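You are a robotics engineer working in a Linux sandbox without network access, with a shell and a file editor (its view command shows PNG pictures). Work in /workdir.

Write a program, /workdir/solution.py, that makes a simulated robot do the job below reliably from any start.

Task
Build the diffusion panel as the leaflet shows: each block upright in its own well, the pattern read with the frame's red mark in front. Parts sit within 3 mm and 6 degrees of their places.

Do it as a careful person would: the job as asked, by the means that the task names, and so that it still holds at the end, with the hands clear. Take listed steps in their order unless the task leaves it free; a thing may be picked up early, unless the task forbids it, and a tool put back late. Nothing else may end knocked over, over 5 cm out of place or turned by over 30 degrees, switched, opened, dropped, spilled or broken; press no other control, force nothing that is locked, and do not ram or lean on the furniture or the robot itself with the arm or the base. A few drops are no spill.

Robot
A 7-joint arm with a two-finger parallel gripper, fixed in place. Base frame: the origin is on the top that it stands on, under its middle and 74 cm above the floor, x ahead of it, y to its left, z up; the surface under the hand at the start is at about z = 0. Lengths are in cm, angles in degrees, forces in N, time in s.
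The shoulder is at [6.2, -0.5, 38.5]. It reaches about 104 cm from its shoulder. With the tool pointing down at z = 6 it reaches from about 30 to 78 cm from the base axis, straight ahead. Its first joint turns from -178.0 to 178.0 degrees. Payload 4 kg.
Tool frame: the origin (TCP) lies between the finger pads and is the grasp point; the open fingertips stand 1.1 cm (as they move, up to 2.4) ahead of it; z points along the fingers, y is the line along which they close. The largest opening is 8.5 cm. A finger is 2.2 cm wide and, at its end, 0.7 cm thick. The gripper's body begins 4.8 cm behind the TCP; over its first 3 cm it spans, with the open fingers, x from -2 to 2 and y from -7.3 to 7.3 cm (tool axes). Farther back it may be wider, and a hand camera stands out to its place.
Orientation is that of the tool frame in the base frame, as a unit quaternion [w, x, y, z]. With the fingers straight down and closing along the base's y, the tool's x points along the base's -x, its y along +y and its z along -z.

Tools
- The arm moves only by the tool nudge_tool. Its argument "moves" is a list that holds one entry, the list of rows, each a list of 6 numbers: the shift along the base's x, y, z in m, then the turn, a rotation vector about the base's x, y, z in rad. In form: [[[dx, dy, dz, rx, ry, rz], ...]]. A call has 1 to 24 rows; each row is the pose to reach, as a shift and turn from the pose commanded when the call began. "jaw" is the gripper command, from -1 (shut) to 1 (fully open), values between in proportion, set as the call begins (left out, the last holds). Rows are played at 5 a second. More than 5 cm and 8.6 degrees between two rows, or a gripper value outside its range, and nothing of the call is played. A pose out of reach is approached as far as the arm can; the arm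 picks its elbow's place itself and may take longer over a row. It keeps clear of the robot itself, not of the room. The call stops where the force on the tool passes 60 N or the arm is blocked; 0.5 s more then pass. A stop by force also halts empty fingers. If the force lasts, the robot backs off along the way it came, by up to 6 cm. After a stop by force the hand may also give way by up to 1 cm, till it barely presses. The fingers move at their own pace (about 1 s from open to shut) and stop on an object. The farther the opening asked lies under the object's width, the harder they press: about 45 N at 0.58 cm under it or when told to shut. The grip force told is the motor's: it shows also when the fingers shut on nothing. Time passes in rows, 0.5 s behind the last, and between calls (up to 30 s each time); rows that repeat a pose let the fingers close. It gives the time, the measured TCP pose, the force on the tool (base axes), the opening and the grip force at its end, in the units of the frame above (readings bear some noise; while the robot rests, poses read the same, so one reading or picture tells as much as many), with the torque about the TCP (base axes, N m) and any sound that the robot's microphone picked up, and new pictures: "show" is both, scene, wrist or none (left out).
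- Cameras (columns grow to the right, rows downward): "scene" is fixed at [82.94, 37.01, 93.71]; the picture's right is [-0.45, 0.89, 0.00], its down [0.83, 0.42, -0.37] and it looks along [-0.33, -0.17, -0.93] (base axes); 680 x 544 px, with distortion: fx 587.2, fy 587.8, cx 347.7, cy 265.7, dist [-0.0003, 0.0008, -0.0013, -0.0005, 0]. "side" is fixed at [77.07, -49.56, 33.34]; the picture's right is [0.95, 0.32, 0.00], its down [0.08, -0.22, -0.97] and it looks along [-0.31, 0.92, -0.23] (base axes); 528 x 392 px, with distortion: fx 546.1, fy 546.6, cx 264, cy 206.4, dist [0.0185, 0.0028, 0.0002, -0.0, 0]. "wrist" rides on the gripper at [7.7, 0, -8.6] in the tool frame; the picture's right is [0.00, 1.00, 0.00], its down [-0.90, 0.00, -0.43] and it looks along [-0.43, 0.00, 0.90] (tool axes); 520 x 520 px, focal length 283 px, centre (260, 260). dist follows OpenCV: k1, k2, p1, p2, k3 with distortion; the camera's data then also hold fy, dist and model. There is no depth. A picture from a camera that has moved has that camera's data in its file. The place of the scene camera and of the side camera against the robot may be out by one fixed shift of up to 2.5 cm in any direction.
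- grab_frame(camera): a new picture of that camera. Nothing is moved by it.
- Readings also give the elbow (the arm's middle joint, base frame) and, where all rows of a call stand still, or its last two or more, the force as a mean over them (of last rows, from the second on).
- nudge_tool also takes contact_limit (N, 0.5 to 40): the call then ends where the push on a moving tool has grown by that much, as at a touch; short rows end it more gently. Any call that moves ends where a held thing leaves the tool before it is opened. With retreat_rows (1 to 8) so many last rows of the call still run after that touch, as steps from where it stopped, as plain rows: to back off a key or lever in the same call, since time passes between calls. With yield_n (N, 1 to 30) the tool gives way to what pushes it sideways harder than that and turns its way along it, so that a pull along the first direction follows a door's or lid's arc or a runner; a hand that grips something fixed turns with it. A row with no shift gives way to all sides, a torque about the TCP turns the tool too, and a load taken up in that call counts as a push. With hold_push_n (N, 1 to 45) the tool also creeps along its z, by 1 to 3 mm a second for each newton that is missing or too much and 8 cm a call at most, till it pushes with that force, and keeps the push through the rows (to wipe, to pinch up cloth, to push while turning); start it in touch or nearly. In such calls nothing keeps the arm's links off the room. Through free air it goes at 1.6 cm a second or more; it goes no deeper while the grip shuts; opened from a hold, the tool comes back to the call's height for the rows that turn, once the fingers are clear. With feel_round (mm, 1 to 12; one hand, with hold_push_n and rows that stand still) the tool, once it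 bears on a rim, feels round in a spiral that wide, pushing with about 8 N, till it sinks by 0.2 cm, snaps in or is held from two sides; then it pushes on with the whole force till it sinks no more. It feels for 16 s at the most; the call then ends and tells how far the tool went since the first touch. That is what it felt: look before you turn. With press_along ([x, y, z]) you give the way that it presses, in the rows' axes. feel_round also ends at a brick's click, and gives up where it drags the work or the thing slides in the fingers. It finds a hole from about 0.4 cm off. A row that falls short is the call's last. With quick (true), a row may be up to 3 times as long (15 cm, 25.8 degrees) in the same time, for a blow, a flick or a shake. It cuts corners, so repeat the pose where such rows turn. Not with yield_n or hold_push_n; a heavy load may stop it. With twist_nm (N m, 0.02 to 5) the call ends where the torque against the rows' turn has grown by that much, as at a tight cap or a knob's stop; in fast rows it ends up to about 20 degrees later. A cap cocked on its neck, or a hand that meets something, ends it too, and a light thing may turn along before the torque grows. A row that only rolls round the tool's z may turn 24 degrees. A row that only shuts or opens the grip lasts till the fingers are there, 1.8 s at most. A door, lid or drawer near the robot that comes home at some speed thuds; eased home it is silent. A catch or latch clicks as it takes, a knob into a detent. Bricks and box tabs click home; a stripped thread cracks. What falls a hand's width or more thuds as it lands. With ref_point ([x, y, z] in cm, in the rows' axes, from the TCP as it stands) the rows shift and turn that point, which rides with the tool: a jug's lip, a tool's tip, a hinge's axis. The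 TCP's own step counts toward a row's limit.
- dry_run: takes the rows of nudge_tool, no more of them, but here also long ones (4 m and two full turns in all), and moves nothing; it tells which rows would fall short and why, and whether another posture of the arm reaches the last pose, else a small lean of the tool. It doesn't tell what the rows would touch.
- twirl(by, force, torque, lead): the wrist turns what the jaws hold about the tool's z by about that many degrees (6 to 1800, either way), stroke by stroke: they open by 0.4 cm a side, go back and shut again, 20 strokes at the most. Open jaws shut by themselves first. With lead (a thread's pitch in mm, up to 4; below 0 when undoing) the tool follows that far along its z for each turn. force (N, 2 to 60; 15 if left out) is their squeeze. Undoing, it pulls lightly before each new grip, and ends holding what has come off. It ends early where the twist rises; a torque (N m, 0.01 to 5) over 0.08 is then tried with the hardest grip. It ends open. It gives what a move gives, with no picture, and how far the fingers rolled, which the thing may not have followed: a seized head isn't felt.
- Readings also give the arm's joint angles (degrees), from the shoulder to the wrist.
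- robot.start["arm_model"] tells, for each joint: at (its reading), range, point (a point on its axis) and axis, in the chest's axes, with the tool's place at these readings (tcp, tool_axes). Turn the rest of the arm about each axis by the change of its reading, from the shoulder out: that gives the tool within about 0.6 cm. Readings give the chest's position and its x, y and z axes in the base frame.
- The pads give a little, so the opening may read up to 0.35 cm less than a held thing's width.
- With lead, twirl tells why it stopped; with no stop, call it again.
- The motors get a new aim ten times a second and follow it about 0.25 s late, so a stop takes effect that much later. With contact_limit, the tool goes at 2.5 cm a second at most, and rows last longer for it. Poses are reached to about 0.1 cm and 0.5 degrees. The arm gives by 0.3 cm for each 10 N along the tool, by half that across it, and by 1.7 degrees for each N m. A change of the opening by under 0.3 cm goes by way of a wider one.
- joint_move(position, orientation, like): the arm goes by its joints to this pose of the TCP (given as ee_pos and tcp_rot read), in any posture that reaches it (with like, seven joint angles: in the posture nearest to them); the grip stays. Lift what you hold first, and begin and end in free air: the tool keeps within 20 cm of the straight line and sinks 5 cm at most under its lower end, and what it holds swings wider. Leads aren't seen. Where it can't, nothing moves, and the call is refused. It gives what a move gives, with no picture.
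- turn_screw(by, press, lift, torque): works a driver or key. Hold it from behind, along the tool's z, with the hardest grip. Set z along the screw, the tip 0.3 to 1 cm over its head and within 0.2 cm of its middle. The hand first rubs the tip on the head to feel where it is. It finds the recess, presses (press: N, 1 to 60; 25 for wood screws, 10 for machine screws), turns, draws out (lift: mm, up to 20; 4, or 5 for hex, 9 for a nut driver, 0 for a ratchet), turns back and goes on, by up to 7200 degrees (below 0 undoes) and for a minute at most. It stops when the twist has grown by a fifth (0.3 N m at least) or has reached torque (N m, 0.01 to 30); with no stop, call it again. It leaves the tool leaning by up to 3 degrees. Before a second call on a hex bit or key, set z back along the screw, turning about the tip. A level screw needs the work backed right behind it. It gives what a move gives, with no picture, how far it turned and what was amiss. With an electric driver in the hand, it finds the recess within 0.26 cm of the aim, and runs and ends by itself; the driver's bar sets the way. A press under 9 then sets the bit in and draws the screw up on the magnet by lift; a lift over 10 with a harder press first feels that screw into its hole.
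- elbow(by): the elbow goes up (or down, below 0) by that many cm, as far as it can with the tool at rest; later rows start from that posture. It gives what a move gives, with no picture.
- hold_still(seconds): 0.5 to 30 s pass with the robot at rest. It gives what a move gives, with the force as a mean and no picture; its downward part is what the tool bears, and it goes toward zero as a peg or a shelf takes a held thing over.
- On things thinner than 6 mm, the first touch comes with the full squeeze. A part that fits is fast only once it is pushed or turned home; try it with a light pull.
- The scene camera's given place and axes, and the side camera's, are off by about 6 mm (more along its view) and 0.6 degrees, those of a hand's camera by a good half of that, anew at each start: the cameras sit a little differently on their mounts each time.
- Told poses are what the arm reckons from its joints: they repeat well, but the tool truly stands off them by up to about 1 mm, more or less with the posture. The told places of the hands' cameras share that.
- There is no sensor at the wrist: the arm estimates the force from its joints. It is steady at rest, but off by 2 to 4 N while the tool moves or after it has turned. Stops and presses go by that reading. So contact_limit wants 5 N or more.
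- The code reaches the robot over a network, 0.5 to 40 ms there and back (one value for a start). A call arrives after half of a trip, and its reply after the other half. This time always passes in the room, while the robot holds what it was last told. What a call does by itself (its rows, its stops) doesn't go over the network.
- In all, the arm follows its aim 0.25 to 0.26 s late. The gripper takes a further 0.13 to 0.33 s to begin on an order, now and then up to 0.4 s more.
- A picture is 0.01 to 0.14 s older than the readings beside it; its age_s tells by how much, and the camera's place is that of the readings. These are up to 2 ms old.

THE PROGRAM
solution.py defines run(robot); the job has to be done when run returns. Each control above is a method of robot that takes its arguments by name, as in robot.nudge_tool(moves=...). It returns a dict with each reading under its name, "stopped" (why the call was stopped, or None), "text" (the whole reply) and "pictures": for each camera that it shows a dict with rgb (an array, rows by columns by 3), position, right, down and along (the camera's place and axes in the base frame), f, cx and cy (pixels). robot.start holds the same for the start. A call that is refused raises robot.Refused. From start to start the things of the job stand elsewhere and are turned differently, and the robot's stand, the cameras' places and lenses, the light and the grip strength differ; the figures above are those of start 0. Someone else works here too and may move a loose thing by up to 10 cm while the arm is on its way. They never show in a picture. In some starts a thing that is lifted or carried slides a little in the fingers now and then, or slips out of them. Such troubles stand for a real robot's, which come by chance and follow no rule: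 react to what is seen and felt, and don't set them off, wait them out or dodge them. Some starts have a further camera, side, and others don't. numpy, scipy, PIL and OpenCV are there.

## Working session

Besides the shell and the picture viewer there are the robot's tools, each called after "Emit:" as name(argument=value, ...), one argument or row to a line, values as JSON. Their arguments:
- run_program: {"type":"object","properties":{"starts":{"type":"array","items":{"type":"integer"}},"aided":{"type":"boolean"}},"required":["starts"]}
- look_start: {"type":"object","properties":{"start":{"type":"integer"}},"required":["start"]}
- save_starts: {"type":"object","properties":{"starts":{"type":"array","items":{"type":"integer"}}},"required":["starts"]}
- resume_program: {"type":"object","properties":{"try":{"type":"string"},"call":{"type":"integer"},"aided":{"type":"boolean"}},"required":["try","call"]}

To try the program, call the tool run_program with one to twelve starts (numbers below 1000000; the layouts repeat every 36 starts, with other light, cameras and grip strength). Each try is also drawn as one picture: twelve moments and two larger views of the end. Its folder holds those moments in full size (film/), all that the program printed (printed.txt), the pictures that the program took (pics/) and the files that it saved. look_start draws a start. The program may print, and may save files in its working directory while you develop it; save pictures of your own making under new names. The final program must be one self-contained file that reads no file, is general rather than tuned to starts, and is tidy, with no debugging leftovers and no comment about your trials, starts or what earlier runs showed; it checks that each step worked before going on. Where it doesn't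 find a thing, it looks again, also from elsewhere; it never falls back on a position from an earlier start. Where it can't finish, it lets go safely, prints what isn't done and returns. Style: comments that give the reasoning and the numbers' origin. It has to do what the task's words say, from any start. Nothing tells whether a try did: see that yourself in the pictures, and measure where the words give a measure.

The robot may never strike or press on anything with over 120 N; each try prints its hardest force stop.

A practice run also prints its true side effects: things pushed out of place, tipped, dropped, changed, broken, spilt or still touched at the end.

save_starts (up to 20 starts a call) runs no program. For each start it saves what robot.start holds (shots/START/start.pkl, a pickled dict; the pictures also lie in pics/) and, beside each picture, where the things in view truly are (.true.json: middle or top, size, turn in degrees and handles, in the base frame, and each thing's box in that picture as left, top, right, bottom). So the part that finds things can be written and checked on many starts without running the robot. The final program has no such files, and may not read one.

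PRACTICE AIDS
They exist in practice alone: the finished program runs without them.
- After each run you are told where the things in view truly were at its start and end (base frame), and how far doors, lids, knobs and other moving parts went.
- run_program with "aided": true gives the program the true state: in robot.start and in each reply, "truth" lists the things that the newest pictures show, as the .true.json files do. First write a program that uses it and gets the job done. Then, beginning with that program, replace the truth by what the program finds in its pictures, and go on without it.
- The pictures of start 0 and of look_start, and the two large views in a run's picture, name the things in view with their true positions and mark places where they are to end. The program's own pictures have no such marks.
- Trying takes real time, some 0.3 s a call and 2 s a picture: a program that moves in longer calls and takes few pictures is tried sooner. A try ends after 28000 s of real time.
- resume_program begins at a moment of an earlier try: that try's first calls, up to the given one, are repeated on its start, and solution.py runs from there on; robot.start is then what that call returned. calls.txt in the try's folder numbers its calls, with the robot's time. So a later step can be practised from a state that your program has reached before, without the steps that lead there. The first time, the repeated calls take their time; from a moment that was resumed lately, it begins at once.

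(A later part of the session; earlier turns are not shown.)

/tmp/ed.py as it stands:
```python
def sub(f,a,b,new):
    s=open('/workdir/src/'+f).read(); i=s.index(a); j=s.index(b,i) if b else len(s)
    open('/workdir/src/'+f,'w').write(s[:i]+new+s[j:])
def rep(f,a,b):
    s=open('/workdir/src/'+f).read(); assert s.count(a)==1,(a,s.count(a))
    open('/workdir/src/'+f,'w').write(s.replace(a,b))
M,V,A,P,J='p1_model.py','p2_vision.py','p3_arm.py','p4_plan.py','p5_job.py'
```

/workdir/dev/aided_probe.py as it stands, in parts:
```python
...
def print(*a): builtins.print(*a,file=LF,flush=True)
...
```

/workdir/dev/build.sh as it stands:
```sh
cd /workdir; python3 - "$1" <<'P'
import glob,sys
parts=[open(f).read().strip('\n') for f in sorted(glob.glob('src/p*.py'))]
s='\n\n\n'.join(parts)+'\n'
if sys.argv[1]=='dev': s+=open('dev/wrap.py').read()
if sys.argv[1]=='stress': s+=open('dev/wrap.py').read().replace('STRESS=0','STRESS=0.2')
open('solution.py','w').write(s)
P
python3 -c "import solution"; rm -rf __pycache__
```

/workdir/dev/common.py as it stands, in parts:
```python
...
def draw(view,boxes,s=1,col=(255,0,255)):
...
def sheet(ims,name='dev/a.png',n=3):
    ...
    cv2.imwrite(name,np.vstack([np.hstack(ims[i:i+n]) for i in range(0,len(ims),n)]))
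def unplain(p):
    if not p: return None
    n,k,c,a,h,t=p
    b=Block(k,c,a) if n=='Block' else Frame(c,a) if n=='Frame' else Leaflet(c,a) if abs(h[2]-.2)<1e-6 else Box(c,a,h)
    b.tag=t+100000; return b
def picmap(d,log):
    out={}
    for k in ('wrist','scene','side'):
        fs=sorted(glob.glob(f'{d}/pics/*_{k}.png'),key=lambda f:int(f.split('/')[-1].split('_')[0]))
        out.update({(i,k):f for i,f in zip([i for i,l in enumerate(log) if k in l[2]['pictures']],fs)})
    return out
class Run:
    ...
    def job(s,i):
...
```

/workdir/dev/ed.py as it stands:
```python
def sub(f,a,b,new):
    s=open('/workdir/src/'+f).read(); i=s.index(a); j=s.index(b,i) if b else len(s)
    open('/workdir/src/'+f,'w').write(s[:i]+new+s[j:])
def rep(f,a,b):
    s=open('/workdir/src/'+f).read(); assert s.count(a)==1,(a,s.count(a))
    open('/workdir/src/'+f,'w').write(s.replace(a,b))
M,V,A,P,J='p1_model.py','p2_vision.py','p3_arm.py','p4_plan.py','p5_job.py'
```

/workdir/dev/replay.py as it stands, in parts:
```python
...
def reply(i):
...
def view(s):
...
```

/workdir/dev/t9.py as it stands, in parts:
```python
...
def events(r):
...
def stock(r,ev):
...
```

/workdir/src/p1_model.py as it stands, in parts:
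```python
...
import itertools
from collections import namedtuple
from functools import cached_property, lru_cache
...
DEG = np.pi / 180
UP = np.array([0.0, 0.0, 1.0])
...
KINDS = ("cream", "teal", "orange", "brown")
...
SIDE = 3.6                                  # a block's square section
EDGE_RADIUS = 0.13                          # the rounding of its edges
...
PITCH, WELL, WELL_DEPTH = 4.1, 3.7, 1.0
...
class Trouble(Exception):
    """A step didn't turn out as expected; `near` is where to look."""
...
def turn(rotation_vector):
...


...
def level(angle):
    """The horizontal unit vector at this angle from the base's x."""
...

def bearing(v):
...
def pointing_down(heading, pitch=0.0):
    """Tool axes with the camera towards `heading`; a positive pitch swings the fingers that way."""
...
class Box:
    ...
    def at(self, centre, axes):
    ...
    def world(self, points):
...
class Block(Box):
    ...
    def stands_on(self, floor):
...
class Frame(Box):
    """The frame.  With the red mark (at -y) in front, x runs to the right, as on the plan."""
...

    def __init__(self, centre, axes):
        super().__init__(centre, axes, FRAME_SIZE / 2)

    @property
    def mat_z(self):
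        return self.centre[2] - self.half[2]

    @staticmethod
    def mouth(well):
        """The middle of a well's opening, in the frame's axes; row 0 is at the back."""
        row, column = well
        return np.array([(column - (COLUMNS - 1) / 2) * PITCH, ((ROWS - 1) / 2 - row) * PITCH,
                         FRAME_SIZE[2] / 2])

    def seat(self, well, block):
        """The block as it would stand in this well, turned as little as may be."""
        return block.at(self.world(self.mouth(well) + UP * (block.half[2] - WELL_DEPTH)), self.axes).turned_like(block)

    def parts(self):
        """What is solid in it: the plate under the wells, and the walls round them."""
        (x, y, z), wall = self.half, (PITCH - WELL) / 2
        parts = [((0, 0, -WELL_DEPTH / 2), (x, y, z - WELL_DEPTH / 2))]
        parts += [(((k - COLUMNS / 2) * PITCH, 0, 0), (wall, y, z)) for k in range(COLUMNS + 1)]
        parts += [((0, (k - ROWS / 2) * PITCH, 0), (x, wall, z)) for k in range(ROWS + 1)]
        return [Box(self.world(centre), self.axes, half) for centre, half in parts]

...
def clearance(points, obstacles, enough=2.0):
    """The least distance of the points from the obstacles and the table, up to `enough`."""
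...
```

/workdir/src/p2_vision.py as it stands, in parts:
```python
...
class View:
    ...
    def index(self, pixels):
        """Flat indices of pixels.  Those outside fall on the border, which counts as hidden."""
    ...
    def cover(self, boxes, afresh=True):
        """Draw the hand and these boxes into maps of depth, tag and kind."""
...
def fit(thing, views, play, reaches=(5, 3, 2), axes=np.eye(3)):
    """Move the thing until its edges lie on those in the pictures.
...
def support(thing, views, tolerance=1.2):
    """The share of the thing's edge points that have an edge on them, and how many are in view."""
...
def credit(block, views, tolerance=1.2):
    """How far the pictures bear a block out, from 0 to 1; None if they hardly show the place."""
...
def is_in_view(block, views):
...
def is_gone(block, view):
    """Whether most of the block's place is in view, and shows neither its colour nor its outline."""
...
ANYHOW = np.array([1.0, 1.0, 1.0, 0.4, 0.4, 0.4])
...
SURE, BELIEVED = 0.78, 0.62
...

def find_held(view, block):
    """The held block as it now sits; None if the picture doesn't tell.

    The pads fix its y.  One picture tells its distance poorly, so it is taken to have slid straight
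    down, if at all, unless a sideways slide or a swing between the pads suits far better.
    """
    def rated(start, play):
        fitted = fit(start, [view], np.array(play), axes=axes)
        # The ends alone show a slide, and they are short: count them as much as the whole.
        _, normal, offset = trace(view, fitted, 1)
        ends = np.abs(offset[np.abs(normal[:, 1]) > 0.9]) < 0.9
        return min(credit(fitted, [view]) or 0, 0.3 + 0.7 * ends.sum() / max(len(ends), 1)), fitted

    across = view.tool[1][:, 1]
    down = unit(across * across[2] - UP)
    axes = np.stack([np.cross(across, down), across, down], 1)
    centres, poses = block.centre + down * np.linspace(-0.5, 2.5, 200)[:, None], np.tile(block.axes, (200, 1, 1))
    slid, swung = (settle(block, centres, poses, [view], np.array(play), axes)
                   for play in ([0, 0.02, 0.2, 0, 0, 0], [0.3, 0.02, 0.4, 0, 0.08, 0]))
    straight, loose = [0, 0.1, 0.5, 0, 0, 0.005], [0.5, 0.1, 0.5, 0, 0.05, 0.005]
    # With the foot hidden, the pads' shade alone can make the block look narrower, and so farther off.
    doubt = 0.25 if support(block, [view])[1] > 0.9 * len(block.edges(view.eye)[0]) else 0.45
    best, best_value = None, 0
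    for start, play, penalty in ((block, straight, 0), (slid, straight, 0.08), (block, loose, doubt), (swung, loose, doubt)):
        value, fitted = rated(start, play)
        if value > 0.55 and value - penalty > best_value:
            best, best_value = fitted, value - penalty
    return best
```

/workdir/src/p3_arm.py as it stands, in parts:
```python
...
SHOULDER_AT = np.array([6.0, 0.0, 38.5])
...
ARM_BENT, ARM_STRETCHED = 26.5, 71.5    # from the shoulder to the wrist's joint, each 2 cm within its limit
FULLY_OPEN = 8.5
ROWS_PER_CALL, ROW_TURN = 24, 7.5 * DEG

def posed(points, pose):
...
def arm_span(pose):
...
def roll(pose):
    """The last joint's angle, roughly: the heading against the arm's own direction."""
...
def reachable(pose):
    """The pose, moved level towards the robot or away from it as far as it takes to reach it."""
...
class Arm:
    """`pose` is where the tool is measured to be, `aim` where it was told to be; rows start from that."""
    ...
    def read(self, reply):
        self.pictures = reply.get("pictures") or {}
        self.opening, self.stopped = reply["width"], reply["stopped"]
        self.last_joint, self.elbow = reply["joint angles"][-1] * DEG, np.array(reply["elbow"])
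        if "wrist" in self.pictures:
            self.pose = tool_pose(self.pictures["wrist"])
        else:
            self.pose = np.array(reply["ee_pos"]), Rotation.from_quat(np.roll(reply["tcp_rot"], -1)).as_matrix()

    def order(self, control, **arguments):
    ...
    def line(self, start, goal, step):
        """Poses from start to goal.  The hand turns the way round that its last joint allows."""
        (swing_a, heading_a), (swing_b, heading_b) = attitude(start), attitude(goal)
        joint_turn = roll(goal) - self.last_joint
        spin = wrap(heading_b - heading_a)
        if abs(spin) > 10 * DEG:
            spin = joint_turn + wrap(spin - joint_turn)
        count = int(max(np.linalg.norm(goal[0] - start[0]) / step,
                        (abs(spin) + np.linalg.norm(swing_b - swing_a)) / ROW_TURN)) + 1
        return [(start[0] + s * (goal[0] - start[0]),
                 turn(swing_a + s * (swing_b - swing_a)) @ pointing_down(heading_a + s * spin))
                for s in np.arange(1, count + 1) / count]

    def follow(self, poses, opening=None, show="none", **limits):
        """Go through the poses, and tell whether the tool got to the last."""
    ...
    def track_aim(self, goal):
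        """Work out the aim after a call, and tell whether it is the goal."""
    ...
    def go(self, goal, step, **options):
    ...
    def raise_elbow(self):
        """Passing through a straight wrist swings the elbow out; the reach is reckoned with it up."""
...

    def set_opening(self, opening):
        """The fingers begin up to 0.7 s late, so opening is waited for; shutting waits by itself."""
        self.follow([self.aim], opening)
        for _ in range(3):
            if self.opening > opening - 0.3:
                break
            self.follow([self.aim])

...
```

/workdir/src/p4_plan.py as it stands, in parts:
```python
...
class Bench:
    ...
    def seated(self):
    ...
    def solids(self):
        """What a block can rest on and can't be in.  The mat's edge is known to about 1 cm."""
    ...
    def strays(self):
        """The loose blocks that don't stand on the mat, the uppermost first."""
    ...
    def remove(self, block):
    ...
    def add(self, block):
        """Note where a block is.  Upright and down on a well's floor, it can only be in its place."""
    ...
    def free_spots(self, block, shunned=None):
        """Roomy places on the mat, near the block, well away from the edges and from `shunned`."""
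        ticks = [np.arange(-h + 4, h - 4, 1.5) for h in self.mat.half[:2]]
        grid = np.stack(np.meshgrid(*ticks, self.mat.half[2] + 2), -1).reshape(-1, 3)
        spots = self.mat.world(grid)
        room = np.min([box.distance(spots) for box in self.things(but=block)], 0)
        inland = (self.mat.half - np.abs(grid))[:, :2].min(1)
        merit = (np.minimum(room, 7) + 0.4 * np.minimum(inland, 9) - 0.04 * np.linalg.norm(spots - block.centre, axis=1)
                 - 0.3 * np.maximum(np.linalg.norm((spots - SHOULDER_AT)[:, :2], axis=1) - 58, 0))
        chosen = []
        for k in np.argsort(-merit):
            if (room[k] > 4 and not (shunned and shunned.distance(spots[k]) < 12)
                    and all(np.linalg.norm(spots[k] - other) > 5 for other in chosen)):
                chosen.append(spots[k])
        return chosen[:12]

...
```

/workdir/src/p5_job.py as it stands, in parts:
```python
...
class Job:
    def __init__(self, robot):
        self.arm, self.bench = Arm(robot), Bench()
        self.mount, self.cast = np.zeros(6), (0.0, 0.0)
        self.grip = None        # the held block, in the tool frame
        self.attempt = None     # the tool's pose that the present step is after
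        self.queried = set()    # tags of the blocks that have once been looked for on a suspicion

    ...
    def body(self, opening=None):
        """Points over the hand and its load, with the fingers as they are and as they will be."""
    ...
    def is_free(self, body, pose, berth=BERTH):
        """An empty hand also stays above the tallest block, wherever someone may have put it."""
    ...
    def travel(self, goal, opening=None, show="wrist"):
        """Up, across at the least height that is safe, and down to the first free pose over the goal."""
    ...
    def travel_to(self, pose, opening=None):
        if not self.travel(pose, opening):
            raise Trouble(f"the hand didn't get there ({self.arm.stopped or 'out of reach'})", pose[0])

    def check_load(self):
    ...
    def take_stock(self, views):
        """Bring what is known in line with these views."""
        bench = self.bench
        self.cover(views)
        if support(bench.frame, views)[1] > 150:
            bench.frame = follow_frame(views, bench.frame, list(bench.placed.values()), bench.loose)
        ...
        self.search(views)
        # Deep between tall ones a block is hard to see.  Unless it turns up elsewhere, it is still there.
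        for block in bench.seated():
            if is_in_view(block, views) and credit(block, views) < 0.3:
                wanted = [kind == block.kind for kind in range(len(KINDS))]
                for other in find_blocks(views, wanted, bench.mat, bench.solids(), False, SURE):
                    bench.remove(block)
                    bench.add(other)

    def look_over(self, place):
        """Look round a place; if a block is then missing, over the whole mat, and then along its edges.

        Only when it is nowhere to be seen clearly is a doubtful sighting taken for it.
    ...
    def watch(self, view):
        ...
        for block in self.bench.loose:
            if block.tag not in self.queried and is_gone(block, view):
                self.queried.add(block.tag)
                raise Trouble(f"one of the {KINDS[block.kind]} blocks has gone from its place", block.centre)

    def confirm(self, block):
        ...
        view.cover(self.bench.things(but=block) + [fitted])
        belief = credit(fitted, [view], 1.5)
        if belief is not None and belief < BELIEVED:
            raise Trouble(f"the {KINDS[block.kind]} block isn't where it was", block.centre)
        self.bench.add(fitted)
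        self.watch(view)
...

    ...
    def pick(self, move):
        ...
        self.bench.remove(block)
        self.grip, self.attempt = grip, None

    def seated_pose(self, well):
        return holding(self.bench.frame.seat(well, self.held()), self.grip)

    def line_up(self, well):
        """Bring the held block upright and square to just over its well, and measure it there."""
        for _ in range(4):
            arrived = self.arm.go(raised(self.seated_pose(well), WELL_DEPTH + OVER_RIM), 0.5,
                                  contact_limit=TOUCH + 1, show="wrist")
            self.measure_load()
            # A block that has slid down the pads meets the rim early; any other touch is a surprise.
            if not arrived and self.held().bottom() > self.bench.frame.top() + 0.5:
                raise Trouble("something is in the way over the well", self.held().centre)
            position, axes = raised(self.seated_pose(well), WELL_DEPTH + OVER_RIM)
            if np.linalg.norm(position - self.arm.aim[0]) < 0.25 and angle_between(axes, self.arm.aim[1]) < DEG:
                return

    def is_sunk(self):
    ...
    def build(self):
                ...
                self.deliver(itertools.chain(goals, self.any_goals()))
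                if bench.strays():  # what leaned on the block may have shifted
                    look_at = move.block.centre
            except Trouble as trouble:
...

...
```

View /workdir/dev/a.png

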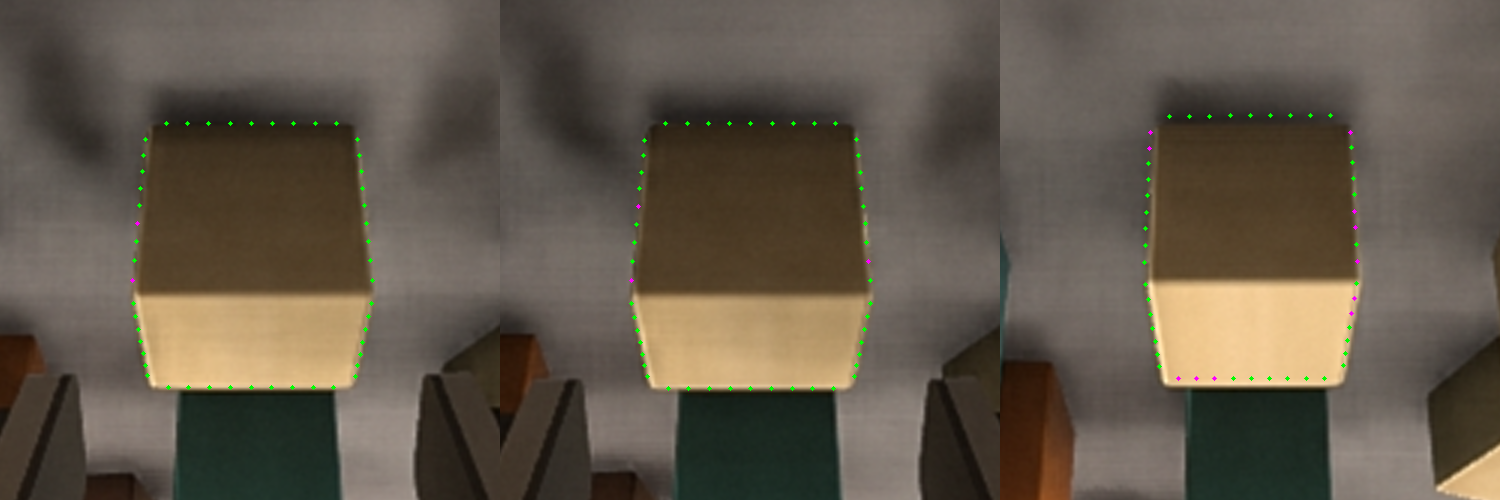

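```bash
cd /workdir && grep "PRINT\|DROP\| pick O\|take_stock" runs/015_start33/log.txt | awk -F'[][ ]' '$2>=160 && $2<=200 || $2>=285' | grep -v "get there" | cut -c1-170 | uniq -f2 | head -24; python3 - <<'E' | cut -c1-220
import pickle,numpy as np
for s in (33,37,57,71,64,55,34):
    log=pickle.load(open(f'runs/015_start{s}/log.pkl','rb')); last=1
    for k,(n,kw,r) in enumerate(log):
        q=r['joint angles']; st=(q[5]>0, abs(q[4])>110)
        if st!=last and k: print(s,k,n,r['ee_pos'],np.round(q).astype(int),r['width'])
        last=st
print(log[0][2]['arm_model'])
for j in log[0][2]['arm_model']['joints']: print(j)
E
```

```text
[164 t=370.9] take_stock done missing [0, 0, 0, 0] placed 10 strays ['O[49.52  4.42  2.67] lean 90']
[164 t=370.9] pick O[49.52  4.42  2.67] lean 90 cost 11.3 tilt 30 head -104 open 5.2 [ 0.96 -0.    3.74] O[55.99  1.77  4.37] lean 0
[172 t=398.6] DROP [54.77  0.76 15.07]
[173 t=400.1] PRINT Looking again, as the orange block has left the fingers.
[178 t=414.1] take_stock done missing [0, 0, 0, 0] placed 10 strays ['O[46.06  5.77  2.67] lean 90']
[178 t=414.1] pick O[46.06  5.77  2.67] lean 90 cost 11.5 tilt 30 head -62 open 5.2 [ 0.9  -0.    3.24] O[63.49 -5.73  4.37] lean 0
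[189 t=444.6] pick O[63.49 -5.7   4.37] lean 0 cost 0.7 tilt 0 head -44 open 5.2 [0.   0.   3.12] (0, 3)
[196 t=462.6] PRINT Looking again, as the orange block has left the fingers.
[294 t=750.9] DROP [64.86 -4.48 21.34]
[295 t=752.6] PRINT Looking again, as the orange block has left the fingers.
[302 t=766.3] take_stock done missing [0, 0, 1, 0] placed 10 strays []
[328 t=816.4] pick O[39.39 39.77  4.37] lean 0 cost 0.9 tilt 0 head -85 open 5.2 [0.   0.   3.12] (0, 3)
[336 t=836.7] DROP [41.69 25.85 17.  ]
[337 t=838.5] PRINT Looking again, as the orange block has left the fingers.
[344 t=852.5] take_stock done missing [0, 0, 1, 1] placed 10 strays ['O[40.25 41.42  2.67] lean 90']
[351 t=878.0] take_stock done missing [0, 0, 1, 0] placed 10 strays ['O[40.22 41.4   2.67] lean 90']
[362 t=899.4] take_stock done missing [0, 0, 1, 0] placed 10 strays ['O[40.28 41.4   2.67] lean 90']
[370 t=915.9] take_stock done missing [0, 0, 1, 0] placed 10 strays ['O[40.18 41.42  2.67] lean 90']
[370 t=915.9] pick O[40.18 41.42  2.67] lean 90 cost 9.5 tilt 30 head 97 open 5.2 [0.96 0.   3.74] O[51.49 40.77  4.37] lean 0
[380 t=948.5] DROP [43.41 38.7  15.89]
[381 t=950.1] PRINT Looking again, as the orange block has left the fingers.
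[389 t=970.0] take_stock done missing [0, 0, 1, 0] placed 10 strays ['O[46.   36.68  2.67] lean 90']
[397 t=988.6] take_stock done missing [0, 0, 1, 0] placed 10 strays ['O[45.95 36.67  2.67] lean 90']
[408 t=1009.2] take_stock done missing [0, 0, 1, 0] placed 10 strays ['O[46.02 36.7   2.67] lean 90']
33 10 nudge_tool [37.26, 21.3, 16.82] [ 74  31  32 138 -42  -3  -5] 8.53
33 11 nudge_tool [47.41, 25.28, 20.06] [ 67  50  62  97 -48  64 -71] 8.53
33 39 nudge_tool [39.39, 15.35, 17.76] [ 63  28  35 142  15  -8 -50] 8.53
33 40 nudge_tool [43.12, 13.78, 20.74] [ 19  25  -4 117   6  33 -27] 8.53
33 80 nudge_tool [43.03, 8.6, 17.7] [ 40  27  27 142  22 -11 -41] 8.47
33 81 nudge_tool [46.18, 7.67, 20.7] [  4  27 -11 115  11  34 -22] 8.47
33 146 nudge_tool [53.24, 25.8, 10.56] [ 58  50  27 115   5  -4 -48] 3.6
33 150 nudge_tool [53.23, 25.88, 13.74] [ 59  45  28 115   5   0 -47] 4.49
33 163 nudge_tool [37.46, 17.6, 17.77] [ 77  31  46 142  48  -8 -89] 8.53
33 164 nudge_tool [40.02, 14.57, 20.7] [  6  25 -25 121  24  33 -48] 8.53
33 177 nudge_tool [44.43, 2.57, 17.75] [ 30  28  32 142  47 -17 -53] 8.53
33 178 nudge_tool [49.15, 2.44, 20.65] [ -4  29 -10 111   9  36 -12] 8.53
33 184 nudge_tool [61.15, -3.49, 10.15] [ 62  83  58 115 -18  -7 -75] 3.6
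33 191 nudge_tool [63.51, -5.7, 13.49] [ -25   59  -39   76 -140  -59  115] 5.2
33 203 nudge_tool [52.28, -5.6, 17.83] [ -13   31   -5  126 -130    2  139] 8.47
33 204 nudge_tool [57.89, -5.58, 20.66] [ -32   45  -42   92 -143  -52  157] 8.47
33 206 nudge_tool [59.63, -7.66, 15.75] [ -20   85  -85   58  -91 -117  175] 5.2
33 209 elbow [56.82, -18.8, 21.16] [ -42   49  -41   81 -146  -62  175] 8.47
33 213 nudge_tool [49.5, -8.75, 17.76] [ -20   29   -5  130 -130    6  145] 8.47
33 214 nudge_tool [55.26, -8.83, 20.67] [ -38   44  -45   96 -141  -51  158] 8.47
33 216 nudge_tool [58.4, -9.43, 15.5] [ -66   99 -104  104  -88  -74  176] 5.2
33 219 elbow [56.0, -19.62, 21.12] [ -44   49  -42   82 -145  -62  175] 8.47
33 223 nudge_tool [48.66, -9.63, 17.74] [ -25   30   -9  131 -145    5  163] 8.47
33 224 nudge_tool [54.41, -9.64, 20.65] [ -33   39  -33   98 -152  -46  168] 8.47
33 225 nudge_tool [59.13, -8.95, 15.21] [ -28   86  -91   67  -90 -114  175] 5.2
33 228 elbow [56.93, -18.7, 21.13] [ -44   50  -45   81 -143  -64  173] 8.47
33 232 nudge_tool [49.57, -8.71, 17.73] [ -19   29   -4  130 -126    6  141] 8.47
33 233 nudge_tool [55.3, -8.67, 20.68] [ -39   45  -47   96 -140  -52  157] 8.47
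33 250 nudge_tool [48.84, -8.19, 17.73] [ -18   29   -3  131 -128    6  143] 8.53
33 251 nudge_tool [54.54, -8.2, 20.63] [ -38   43  -46   98 -140  -50  156] 8.53
33 253 nudge_tool [60.51, -4.55, 16.26] [ -28   83  -90   81  -87 -106  175] 5.2
33 256 elbow [60.63, -12.01, 21.13] [ -28   48  -31   77 -154  -62  174] 8.53
33 260 nudge_tool [53.35, -1.98, 17.79] [  -5   31   -2  125 -132    1  135] 8.53
33 261 nudge_tool [59.04, -1.97, 20.68] [ -25   45  -39   90 -145  -52  155] 8.53
33 263 nudge_tool [62.3, -1.93, 16.46] [ -17   78  -78   72  -91 -105  175] 5.2
33 266 elbow [60.59, -11.74, 21.17] [ -29   48  -32   77 -153  -62  173] 8.53
33 270 nudge_tool [53.42, -1.85, 17.74] [  -3   31    0  125 -135    2  138] 8.53
33 271 nudge_tool [59.1, -1.79, 20.65] [ -24   44  -37   90 -147  -51  156] 8.53
33 272 nudge_tool [61.48, -2.39, 17.31] [ -44   98 -114   85  -91  -96  175] 5.2
33 275 elbow [60.42, -12.99, 21.07] [ -30   49  -32   77 -154  -62  175] 8.53
33 279 nudge_tool [53.17, -3.03, 17.75] [  -7   31   -2  125 -129    1  134] 8.53
33 280 nudge_tool [58.86, -3.07, 20.67] [ -28   46  -41   91 -143  -52  154] 8.53
33 288 nudge_tool [62.83, -4.26, 10.96] [  39   59   41  114 -176   10 -174] 3.6
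33 289 nudge_tool [60.75, -9.17, 15.81] [ -17   44  -22  103 -119  -31  -40] 3.6
33 301 nudge_tool [53.59, -4.5, 17.78] [ -12   32   -6  124 -144    0  152] 8.53
33 302 nudge_tool [59.28, -4.49, 20.62] [ -23   43  -30   89 -153  -50  164] 8.53
33 423 nudge_tool [56.98, -2.34, 16.01] [ -67  104 -104  111  -88  -65  175] 3.6
33 429 nudge_tool [46.22, -10.75, 30.96] [ -60   62 -100   99 -120  -94  137] 3.6
33 442 nudge_tool [62.44, -18.74, 31.03] [ -44   69  -94   58 -106 -104  163] 3.6
33 444 nudge_tool [62.48, 8.21, 31.04] [ -20   67  -91   65 -111 -100  133] 3.6
33 446 nudge_tool [62.45, 35.26, 31.03] [  19   69  -82   31 -108 -104  129] 3.6
33 449 nudge_tool [58.77, -5.58, 13.83] [-63  67 -45 110 -57  15 138] 3.6
37 162 nudge_tool [53.36, -0.54, 12.13] [-59  69 -33 123  78 -30  14] 3.6
37 170 nudge_tool [55.89, 1.99, 13.49] [  26   50   41   96  139  -50 -104] 5.28
37 187 nudge_tool [36.53, 40.75, 15.03] [  92   86  101   94   95 -101 -175] 3.6
37 201 elbow [35.92, 45.28, 13.06] [ 64  49  13  86 166 -46 -46] 4.48
37 208 nudge_tool [39.91, 37.07, 13.59] [  86   69   77   96  110  -76 -175] 3.6
37 214 nudge_tool [39.72, 37.05, 14.63] [  87   69   79   96  110  -77 -175] 4.48
37 216 nudge_tool [40.04, 38.06, 14.54] [  86   90  105   94   91 -106 -176] 5.16
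37 245 elbow [47.94, 32.52, 13.23] [ 42  46  18  99 135 -38 -83] 4.48
37 251 nudge_tool [47.73, 41.86, 12.17] [  98   85   87   99   93  -57 -176] 3.6
37 252 nudge_tool [43.67, 31.11, 21.09] [  81   65   87   96  114  -85 -167] 3.6
37 253 nudge_tool [47.06, 36.27, 21.17] [  69   83  105   72   93 -117 -176] 3.6
37 267 elbow [42.13, 30.86, 15.21] [  59   39   31  116  120  -29 -125] 3.6
37 272 nudge_tool [38.24, 39.82, 21.06] [  86   89  116   89   91 -117 -176] 8.53
37 276 nudge_tool [36.15, 30.76, 20.74] [  94   52   78  111  123  -62 -174] 8.53
37 293 nudge_tool [41.05, 12.84, 17.75] [ 71  36  57 143  66 -21 -94] 8.48
37 295 nudge_tool [45.2, 11.95, 20.7] [ 26  26  11 116  -6  33 -11] 8.48
37 310 nudge_tool [38.93, 15.94, 17.73] [ 64  28  33 142   5  -7 -41] 8.48
37 311 nudge_tool [44.25, 15.7, 20.64] [ 28  27   6 114  -1  34 -22] 8.48
57 262 nudge_tool [36.74, 43.31, 14.41] [ 94  48  38 119  20  -5 -28] 5.24
57 266 nudge_tool [35.74, 43.96, 17.89] [ 94  42  37 118  19   2 -26] 3.61
57 349 nudge_tool [37.74, 13.36, 13.38] [-39  53 -52 140 -52 -13 -53] 5.19
57 362 nudge_tool [38.25, 51.98, 14.49] [ 70  57  24  68 -23  60 -39] 5.19
71 216 nudge_tool [36.39, 18.78, 17.72] [ 78  30  41 142  28  -5 -72] 8.52
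71 217 nudge_tool [40.45, 16.9, 20.69] [ 19  25 -11 119  14  33 -40] 8.52
71 232 nudge_tool [33.24, 21.24, 17.79] [ 88  30  44 142  37  -2 -89] 8.48
71 233 nudge_tool [32.31, 11.17, 20.65] [ 19  16  -7 136  10  24 -35] 8.48
71 260 nudge_tool [41.88, 17.96, 17.72] [ 60  30  29 136 -15  -3 -21] 8.52
71 261 nudge_tool [47.68, 17.92, 20.66] [ 34  31  14 107  -8  39 -16] 8.52
71 274 nudge_tool [41.99, 18.02, 17.74] [ 61  30  30 136  -4  -3 -32] 8.52
71 275 nudge_tool [47.71, 18.08, 20.66] [ 33  31  12 107  -6  38 -18] 8.52
71 302 nudge_tool [42.36, 18.4, 17.77] [ 59  30  28 135 -38  -3   1] 8.48
71 303 nudge_tool [48.09, 18.34, 20.67] [ 46  33  30 106 -22  41  -3] 8.48
64 38 nudge_tool [39.04, 16.33, 17.76] [ 65  28  35 141  14  -6 -51] 8.47
64 39 nudge_tool [44.74, 16.29, 20.69] [ 22  28  -4 113   6  35 -30] 8.47
64 128 nudge_tool [41.11, 17.32, 8.48] [ 44  43  17 131  29  -6 -62] 3.6
64 131 nudge_tool [41.11, 17.35, 13.63] [ 40  33  10 130  29   5 -61] 4.47
64 199 nudge_tool [35.77, 19.13, 17.74] [  87   33   52  142   68   -9 -114] 8.53
64 201 nudge_tool [40.04, 17.34, 20.78] [ 24  24  -6 119   9  32 -36] 8.53
64 286 nudge_tool [39.69, 16.51, 17.79] [ 68  30  40 140  42  -7 -78] 8.47
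64 287 nudge_tool [45.41, 16.48, 20.69] [  8  30 -21 111  21  38 -43] 8.47
64 347 nudge_tool [42.52, 9.95, 17.75] [ 49  28  35 142  41 -12 -62] 8.47
64 348 nudge_tool [43.29, 7.84, 20.72] [-10  28 -31 119  28  35 -40] 8.47
55 192 nudge_tool [39.16, 38.53, 13.23] [  0  58 -38 119  67 -12   5] 5.25
55 197 nudge_tool [50.86, 18.56, 8.08] [  6  86 -40  36  22 106 -29] 3.6
55 309 nudge_tool [46.95, 7.81, 7.4] [  79   74   52  128   37   -6 -134] 5.25
55 313 nudge_tool [48.36, 8.1, 10.0] [ -3  75 -26  56  15  97 -19] 3.6
34 29 nudge_tool [39.58, 17.19, 17.7] [ 70  31  41 140  46  -6 -84] 8.48
34 30 nudge_tool [45.31, 17.1, 20.65] [  6  32 -27 111  26  39 -49] 8.48
34 94 nudge_tool [40.44, 18.82, 8.55] [ 49  43  19 131  42  -6 -78] 3.6
34 97 nudge_tool [40.44, 18.9, 13.72] [ 40  33   6 130  46   7 -80] 4.48
34 209 nudge_tool [38.59, 43.72, 5.37] [ 21  61 -29 107  54  -2   6] 5.24
34 211 nudge_tool [38.54, 43.71, 16.34] [  9  54 -50 108  52  18   8] 3.6
34 245 nudge_tool [34.58, 20.19, 17.81] [ 82  29  40 142  -6  -2 -43] 8.53
34 246 nudge_tool [39.21, 18.81, 20.72] [ 46  24  19 120 -10  32 -20] 8.53
{'at': [-30.0, 35.57, -63.07, 94.73, 33.3, 70.71, 139.85], 'range': [[-175.0, 175.0], [-126.0, 126.0], [-175.0, 175.0], [2.0, 145.0], [-175.0, 175.0], [-117.0, 117.0], [-175.0, 175.0]], 'point': [[6.0, 0.0, -12.83], [5.7Traceback (most recent call last):
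  File "<stdin>", line 9, in <module>
KeyError: 'joints'
```

```bash
cd /workdir && cat > solution.py <<'E'
import glob
E
cat src/p*.py > solution.py; cat >> solution.py <<'E'

def run(robot):
    np.set_printoptions(suppress=True,precision=1)
    arm=Arm(robot); 
    az=bearing(arm_span(arm.pose))
    goal=(SHOULDER_AT*[1,1,0]+50*level(az)+27*UP, pointing_down(az,35*DEG))
    print(arm.go(goal,3.0), robot.hold_still(seconds=0.5)['joint angles'])
    r=robot.joint_move(position=goal[0].tolist(),orientation=np.roll(Rotation.from_matrix(goal[1]).as_quat(),1).tolist(),like=[az/DEG,20,0,125,0,0,0])
    print(r['text'][:900]); arm.read(r); arm.aim=goal
    print(arm.go((np.array([50,0,20.]),pointing_down(0)),3.0), arm.pose[0], robot.hold_still(seconds=0.5)['joint angles'])
E
python3 - <<'E'
exec(open('dev/common.py').read())
r=Run('015_start34'); print([k for k in r.states if 215<k<248])
sheet([draw(r.view(i),r.job(i).bench.strays()) for i in (219,221,223,224,243,246)])
E
(for s in 37 57 64; do python3 dev/replay.py runs/015_start$s | tail -1; done > /tmp/r1.txt 2>&1 &) ; (for s in 55 71; do python3 dev/replay.py runs/015_start$s | tail -1; done > /tmp/r2.txt 2>&1 &)
```

```text
[217, 218, 219, 220, 221, 222, 223, 224, 227, 228, 232, 233, 234, 235, 242, 243, 244, 245, 246, 247]
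```

View /workdir/dev/a.png

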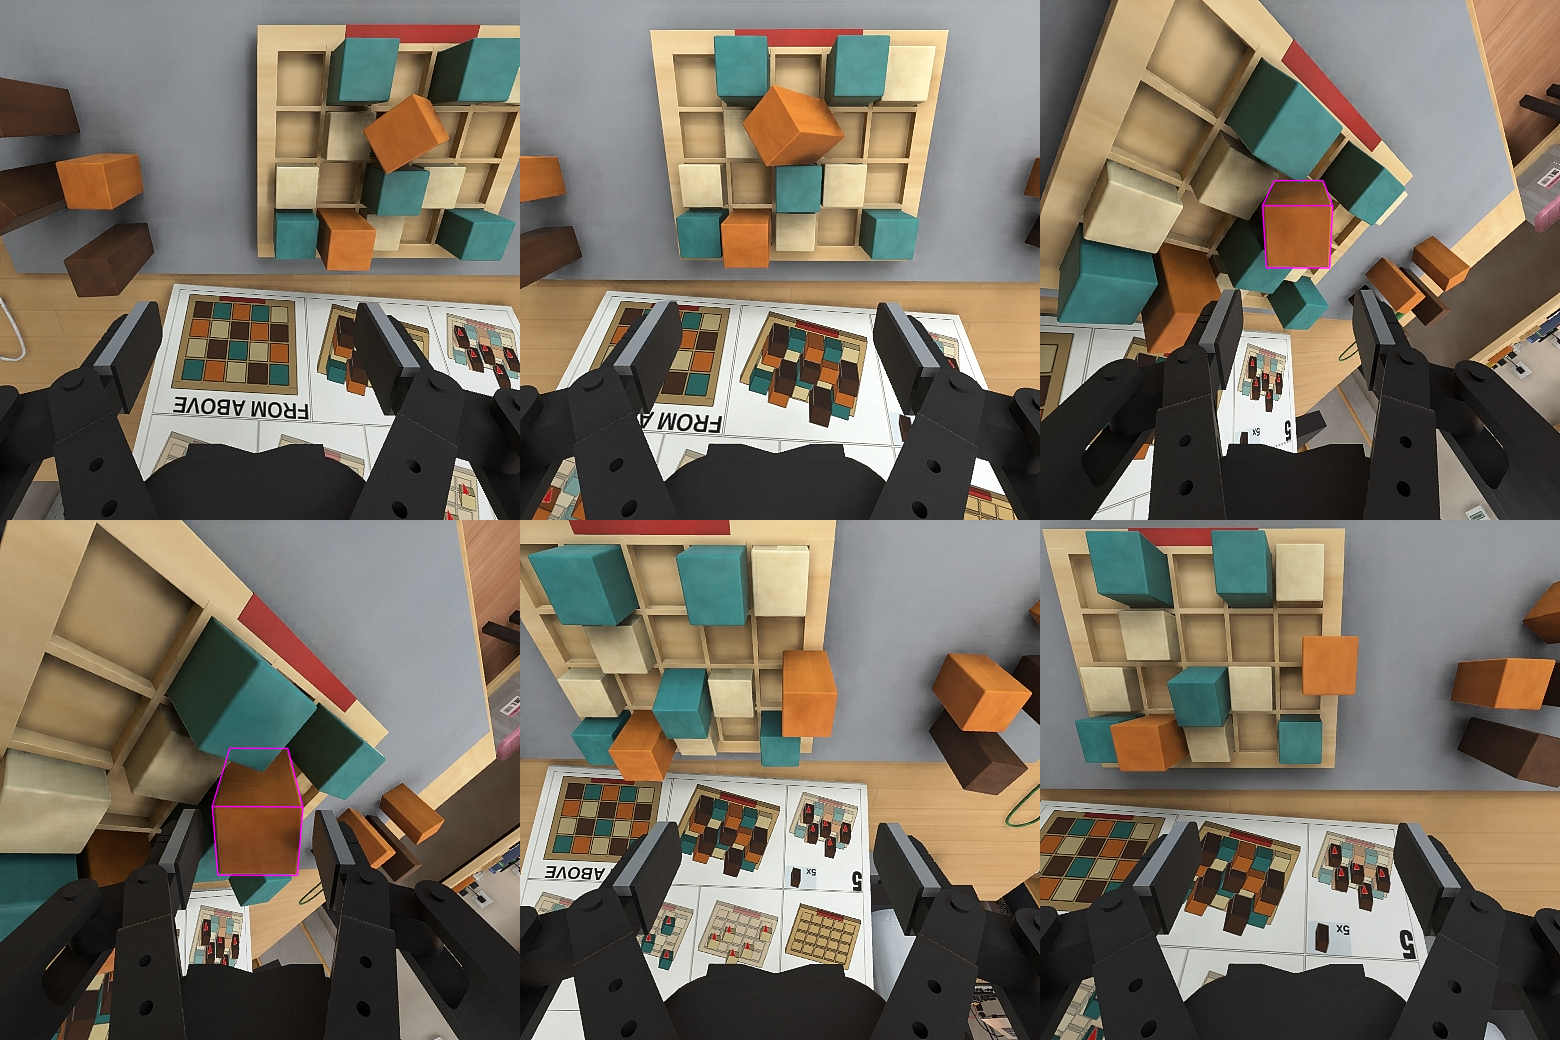

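Emit:
resume_program(
  try="015_start33",
  call=206,
)

```text
start 33: the program ran to its end; ended at 509 s after 5 calls; force stops 0; side effects: none; picture: runs/016_start33/film.png
truly, at the start (base frame, cm): panel frame middle [48.0, 21.7, 2.2], turned 90.0 degrees; panel block middle [53.6, -3.3, 3.4], turned 86.0 degrees; panel block middle [46.6, -10.3, 5.4], turned 93.0 degrees; panel block middle [53.5, 39.7, 2.4], turned 91.0 degrees; panel block middle [46.4, 48.3, 4.4], turned -89.0 degrees; panel block middle [46.8, 5.4, 3.4], turned 136.0 degrees; panel block middle [39.5, 39.6, 4.4], turned 94.0 degrees; panel block middle [60.5, 39.7, 2.4], turned 92.0 degrees; panel block middle [53.4, 46.7, 3.4], turned 90.0 degrees; panel block middle [39.6, -3.4, 5.4], turned 88.0 degrees; panel block middle [60.6, -3.3, 2.4], turned 86.0 degrees; panel block middle [45.0, 54.9, 5.4], turned 89.0 degrees; panel block middle [53.6, -10.3, 4.4], turned 91.0 degrees; panel block middle [53.4, 53.7, 5.4], turned 89.0 degrees; panel block middle [60.6, 3.7, 2.4], turned 87.0 degrees; panel block middle [39.6, 3.6, 4.4], turned 94.0 degrees
truly, at the end (base frame, cm): panel frame middle [48.0, 21.7, 2.2], turned 90.0 degrees; panel block middle [46.0, 21.7, 4.9], turned 90.0 degrees; panel block middle [46.6, -10.3, 5.4], turned 93.0 degrees; panel block middle [46.0, 29.9, 3.9], turned 91.0 degrees; panel block middle [46.4, 48.3, 4.4], turned -89.0 degrees; panel block middle [41.9, 13.5, 4.9], turned 90.0 degrees; panel block middle [39.5, 39.6, 4.4], turned 94.0 degrees; panel block middle [46.0, 17.6, 3.9], turned 90.0 degrees; panel block middle [54.2, 17.6, 4.9], turned 90.0 degrees; panel block middle [39.6, -3.4, 5.4], turned 88.0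 degrees; panel block middle [54.2, 13.5, 3.9], turned 180.0 degrees; panel block middle [45.0, 54.9, 5.4], turned 89.0 degrees; panel block middle [60.3, -9.3, 2.7], turned 136.0 degrees; panel block middle [53.4, 53.7, 5.4], turned 89.0 degrees; panel block middle [41.8, 21.7, 3.9], turned 90.0 degrees; panel block middle [39.6, 3.6, 4.4], turned 94.0 degrees
True [-46.3, 66.8, -97.2, 123.6, -78.7, -75.1, 99.2]
time_s: 505.8
ee_pos: [55.94, 3.03, 27.02]
tcp_rot: [-0.011, 0.953, 0.031, 0.3]
force: [0.1, -0.7, -0.6]
moment: [0.06, 0.04, -0.03]
width: 5.2
gripper_force: 0.2
joint angles: [1.7, 19.8, -1.6, 125.1, -7.6, 0.2, 8.3]
elbow: [20.21, -0.09, 78.09]
chest position: [0.02, 0.0, 38.48]
chest axes: [[1.0, 0.0, 0.0], [0.0, 1.0, 0.0], [0.0, 0.0, 1.0]]
True [50.  0. 20.] [4.5, 32.3, 6.6, 105.0, -5.0, 42.9, 4.7]
```

```bash
cd /workdir && python3 - <<'E'
exec(open('dev/ed.py').read())
# wrist
rep(A,'''        self.last_joint, self.elbow = reply["joint angles"][-1] * DEG, np.array(reply["elbow"])''','''        self.joints, self.elbow = np.array(reply["joint angles"]) * DEG, np.array(reply["elbow"])''')
rep(A,"roll(goal) - self.last_joint","roll(goal) - self.joints[6]")
rep(A,'''    def set_opening(self, opening):''','''    def is_flipped(self):
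        """Leaning the hand far out can turn the forearm over, which shifts the last joint's range."""
        return abs(self.joints[4]) > 85 * DEG and self.joints[5] < 0

    def straight_wrist(self):
        """The pose, in the arm's present direction, that STRAIGHT_WRIST's joint angles give."""
        azimuth = bearing(arm_span(self.pose))
        return SHOULDER_AT + 50 * level(azimuth) - 11.5 * UP, pointing_down(azimuth, 35 * DEG)

    def turn_forearm_back(self):
        """With the wrist straight, the forearm turns back while the tool stays about where it is."""
        position, axes = goal = self.straight_wrist()
        self.raise_elbow()
        self.order(self.robot.joint_move, position=position.tolist(),
                   orientation=np.roll(Rotation.from_matrix(axes).as_quat(), 1).tolist(),
                   like=[float(bearing(arm_span(goal)) / DEG), *STRAIGHT_WRIST])
        self.track_aim(goal)

    def set_opening(self, opening):''')
rep(A,"FULLY_OPEN = 8.5\n","STRAIGHT_WRIST = (20, 0, 125, 0, 0, 0)  # joints 2 to 7 in degrees: elbow up, the hand high over the work\nFULLY_OPEN = 8.5\n")
rep(J,'''        if not self.travel(pose, opening):
            raise''','''        arrived = self.travel(pose, opening)
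        if self.arm.is_flipped() and not (arrived and self.grip):
            self.travel(self.arm.straight_wrist(), show="none")
            self.arm.turn_forearm_back()
            arrived = self.travel(pose, opening)
        if not arrived:
            raise''')
# inland
rep(P,"0.4 * np.minimum(inland, 9)","np.minimum(inland, 9)")
# lift out
rep(J,'''        self.grip, self.attempt = grip, None

''','''        self.grip, self.attempt = grip, None
        if not block.stands_on(self.bench.frame.mat_z):
            self.draw_out()

    def draw_out(self):
        """A fallen block may lie against others: lift it the way that has the most room."""
        (position, axes), body, solids = self.arm.aim, self.body(), self.bench.solids()

        def room(way):
            gaps = [clearance(posed(body, (position + h * way, axes)), solids, 0.3) for h in (0.7, 1.5, 3, 4.5, 6, 8)]
            return sum(gaps) - 0.3 * np.hypot(*way[:2])

        way = max([UP] + [UP + s * level(k * 45 * DEG) for s in (0.3, 0.7) for k in range(8)], key=room)
        poses = [reachable((position + h * way, axes)) for h in np.arange(0.5, 12)]
        self.arm.follow(poses[:1 + sum(not self.is_free(body, pose) for pose in poses)])
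        self.check_load()

''')
rep(J,"                if bench.strays():  # what leaned on the block may have shifted\n","                if not move.block.stands_on(bench.frame.mat_z) or bench.strays():   # its neighbours may have shifted\n")
# confirm
sub(J,"        belief = credit(fitted, [view], 1.5)\n","        self.bench.add(fitted)",'''        belief, (share, count) = credit(fitted, [view], 1.5), support(fitted, [view], 1.5)
        # A face in deep shade loses its colour; a whole outline is proof enough then.
        if belief is not None and belief < BELIEVED and not (share > 0.85 and count > 35):
            # Several views that have twice found the block unmoved outweigh this single one.
            self.doubts[block.tag] += 1
            if self.doubts[block.tag] <= 2:
                raise Trouble(f"the {KINDS[block.kind]} block isn't where it was", block.centre)
            fitted = block
''')
rep(J,'''        self.queried = set()    # tags of the blocks that have once been looked for on a suspicion''','''        self.doubts = Counter()     # by a block's tag: how often it has seemed gone since it was last held''')
rep(J,'''            if block.tag not in self.queried and is_gone(block, view):
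                self.queried.add(block.tag)''','''            if not self.doubts[block.tag] and is_gone(block, view):
                self.doubts[block.tag] += 1''')
rep(J,"        self.grip, self.attempt = grip, None\n","        self.grip, self.attempt, self.doubts[block.tag] = grip, None, 0\n")
rep(M,"from collections import namedtuple","from collections import Counter, namedtuple")
# perched
rep(M,'''    def parts(self):''','''    @staticmethod
    def perches(seated):
        """The ways in which a block that got a knock can stay tilted, one edge of its foot on the rim."""
        for out in map(level, np.arange(4) * 90 * DEG):
            foot = out * SIDE / 2 - UP * seated.half[2]
            tipping = turn(np.cross(UP, out) * np.arcsin((WELL_DEPTH - EDGE_RADIUS) / SIDE))
            # Its side then bears on the opposite rim, which pushes the lower edge back by 0.2.
            yield seated.at(seated.world(foot - 0.2 * out - tipping @ foot), seated.axes @ tipping)

    def parts(self):''')
E
cat > dev/t14.py <<'E'
__name__='x'; exec(open('/workdir/dev/t9.py').read())
for n in sys.argv[1:]:
    r=Run(n); N=0
    for ev in events(r):
        if len(ev)<4 or not r.states[ev[0]]['placed']: continue
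        j=r.job(ev[0]); views=[r.view(k,j) for k in ev]; out=[]; bench=j.bench
        j,views=(lambda p:(globals().__setitem__('print',lambda *a,**k:0),stock(r,ev),globals().__setitem__('print',p))[1])(print); j.cover(views)
        for w,b in zip(j.bench.placed,j.bench.seated()):
            s,c=support(b,views); N+=1
            if c>30 and s<0.85:
                f=max((fit(p,views,0.05*ANYHOW,(3,2)) for p in Frame.perches(b)),key=lambda p:support(p,views)[0]); s2,c2=support(f,views)
                s1=support(fit(b,views,0.05*ANYHOW,(3,2)),views)[0]
                if s2>s1-0.03: out.append(f"{'CTOB'[b.kind]}{w[0]}{w[1]} {s:.2f},{s1:.2f}/{c}>{s2:.2f}/{c2}")
        if out: print(n,ev[0],' | '.join(out),flush=True)
    print(n,N)
E
cat /tmp/r1.txt /tmp/r2.txt; timeout 570 python3 dev/t14.py 015_start34 010_start35 010_start3 010_start28 015_start55 015_start37| cut -c1-250
```

```text
runs/015_start37 271 453
runs/015_start57 252 418
runs/015_start64 242 398
runs/015_start55 230 373
runs/015_start71 247 408
015_start34 202 T33 0.81,0.90/89>0.87/119
015_start34 242 C02 0.40,0.62/164>0.86/190 | T12 0.56,0.54/223>0.98/246
015_start34 283 T12 0.47,0.44/60>0.92/62
015_start34 365 C02 0.71,0.58/126>0.91/148 | T12 0.51,0.52/150>0.99/157
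015_start34 78
010_start35 365 C23 0.78,0.83/72>0.83/110
010_start35 100
010_start3 249 O24 0.73,0.84/70>0.89/92
010_start3 265 C14 0.79,0.76/42>0.91/54
010_start3 66
010_start28 61
015_start55 303 C23 0.78,0.83/69>0.86/83
015_start55 61
015_start37 188 C30 0.75,0.85/77>0.92/108
015_start37 107
```

```bash
cd /workdir && python3 - <<'E'
exec(open('dev/ed.py').read())
rep(V,"def find_held(view, block):",'''def find_perched(seated, views):
    """The block as it stands tilted in its well, if that suits the views far better than upright."""
    upright, *tilted = (fit(pose, views, 0.05 * ANYHOW, (3, 2)) for pose in (seated, *Frame.perches(seated)))
    best = max(tilted, key=lambda pose: support(pose, views))
    share, count = support(best, views)
    return best if count > 50 and share > max(SURE, support(upright, views)[0] + 0.2) else None


def find_held(view, block):''')
sub(J,"        # Deep between tall ones a block is hard to see.","                wanted = [kind == block.kind",'''        for block in bench.seated():
            if not is_in_view(block, views) or credit(block, views) > SURE:
                continue
            perched = find_perched(block, views)
            if perched:
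                bench.remove(block)
                bench.loose.append(perched)
            elif credit(block, views) < 0.3:
                # Deep between tall ones a block is hard to see.  Unless it turns up elsewhere, it is there.
''')
E
cat > dev/inject.py <<'E'
# build a practice solution that resumes RUN at CALL with that run's knowledge
import sys,pickle,os
os.system('bash dev/build.sh '+(sys.argv[4] if len(sys.argv)>4 else 'dev'))
st=pickle.load(open(f'runs/{sys.argv[1]}/states.pkl','rb'))[int(sys.argv[2])]
src=open('dev/common.py').read(); un=src[src.index('def unplain'):src.index('def picmap')]
open('solution.py','a').write(f'''
{un}
def _gb(j):
    st=_pk.loads({pickle.dumps(st)!r})
    b=j.bench; j.mount,j.cast,j.grip=st['mount'],st['cast'],unplain(st['grip'])
    b.frame,b.mat,b.leaflet=map(unplain,(st['frame'],st['mat'],st['leaflet'])); b.plan=st['plan']
    b.placed={{w:unplain(x) for w,x in st['placed'].items()}}; b.loose=[unplain(x) for x in st['loose']]
    {sys.argv[3]}
Job.get_bearings=_gb
''')
E
python3 dev/inject.py 015_start34 365 pass
```

```text
(no output)
```

Emit:
resume_program(
  try="015_start34",
  call=365,
  aided=true,
)

```text
start 34: the program ran to its end; ended at 1110 s after 121 calls; force stops 0; side effects: none; picture: runs/017_start34/film.png
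truly, at the start (base frame, cm): panel frame middle [46.8, 27.0, 2.2], turned 90.0 degrees; panel block middle [52.3, 2.0, 3.4], turned 86.0 degrees; panel block middle [45.3, -5.0, 5.4], turned 93.0 degrees; panel block middle [52.3, 45.0, 2.4], turned 91.0 degrees; panel block middle [45.3, 52.0, 4.4], turned 89.0 degrees; panel block middle [45.3, 9.0, 3.4], turned 87.0 degrees; panel block middle [38.3, 45.0, 4.4], turned 94.0 degrees; panel block middle [59.3, 45.0, 2.4], turned 92.0 degrees; panel block middle [52.3, 52.0, 3.4], turned 90.0 degrees; panel block middle [39.9, 0.1, 5.4], turned -12.0 degrees; panel block middle [57.9, 1.0, 2.4], turned -176.0 degrees; panel block middle [44.0, 58.8, 5.4], turned 124.0 degrees; panel block middle [51.1, -3.8, 4.4], turned -123.0 degrees; panel block middle [50.6, 57.1, 5.4], turned 3.0 degrees; panel block middle [59.3, 9.0, 2.4], turned 87.0 degrees; panel block middle [38.3, 9.0, 4.4], turned 94.0 degrees
truly, at the end (base frame, cm): panel frame middle [46.8, 27.0, 2.2], turned 90.0 degrees; panel block middle [53.0, 22.9, 4.9], turned 0.0 degrees; panel block middle [40.7, 22.9, 6.9], turned 90.0 degrees; panel block middle [44.7, 35.2, 3.9], turned 90.0 degrees; panel block middle [48.9, 35.2, 5.9], turned 0.0 degrees; panel block middle [40.7, 35.2, 4.9], turned 90.0 degrees; panel block middle [44.8, 18.8, 5.9], turned -90.0 degrees; panel block middle [44.8, 22.9, 3.9], turned 180.0 degrees; panel block middle [53.0, 31.1, 4.9], turned 180.0 degrees; panel block middle [52.9, 35.2, 6.9], turned 0.0 degrees; panel block middle [40.7, 27.0, 3.9], turned -180.0 degrees; panel block middle [48.9, 18.8, 6.9], turned 90.0 degrees; panel block middle [53.0, 27.0, 5.9], turned -90.0 degrees; panel block middle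 [48.9, 27.0, 6.9], turned 0.0 degrees; panel block middle [53.0, 18.8, 3.9], turned 0.0 degrees; panel block middle [40.6, 31.1, 5.9], turned 0.0 degrees
[121] The panel is built.
retries (0, 'feel', 0, 'elbow', 0, 'drops', 0, 'calls', 122) cpu 61
```

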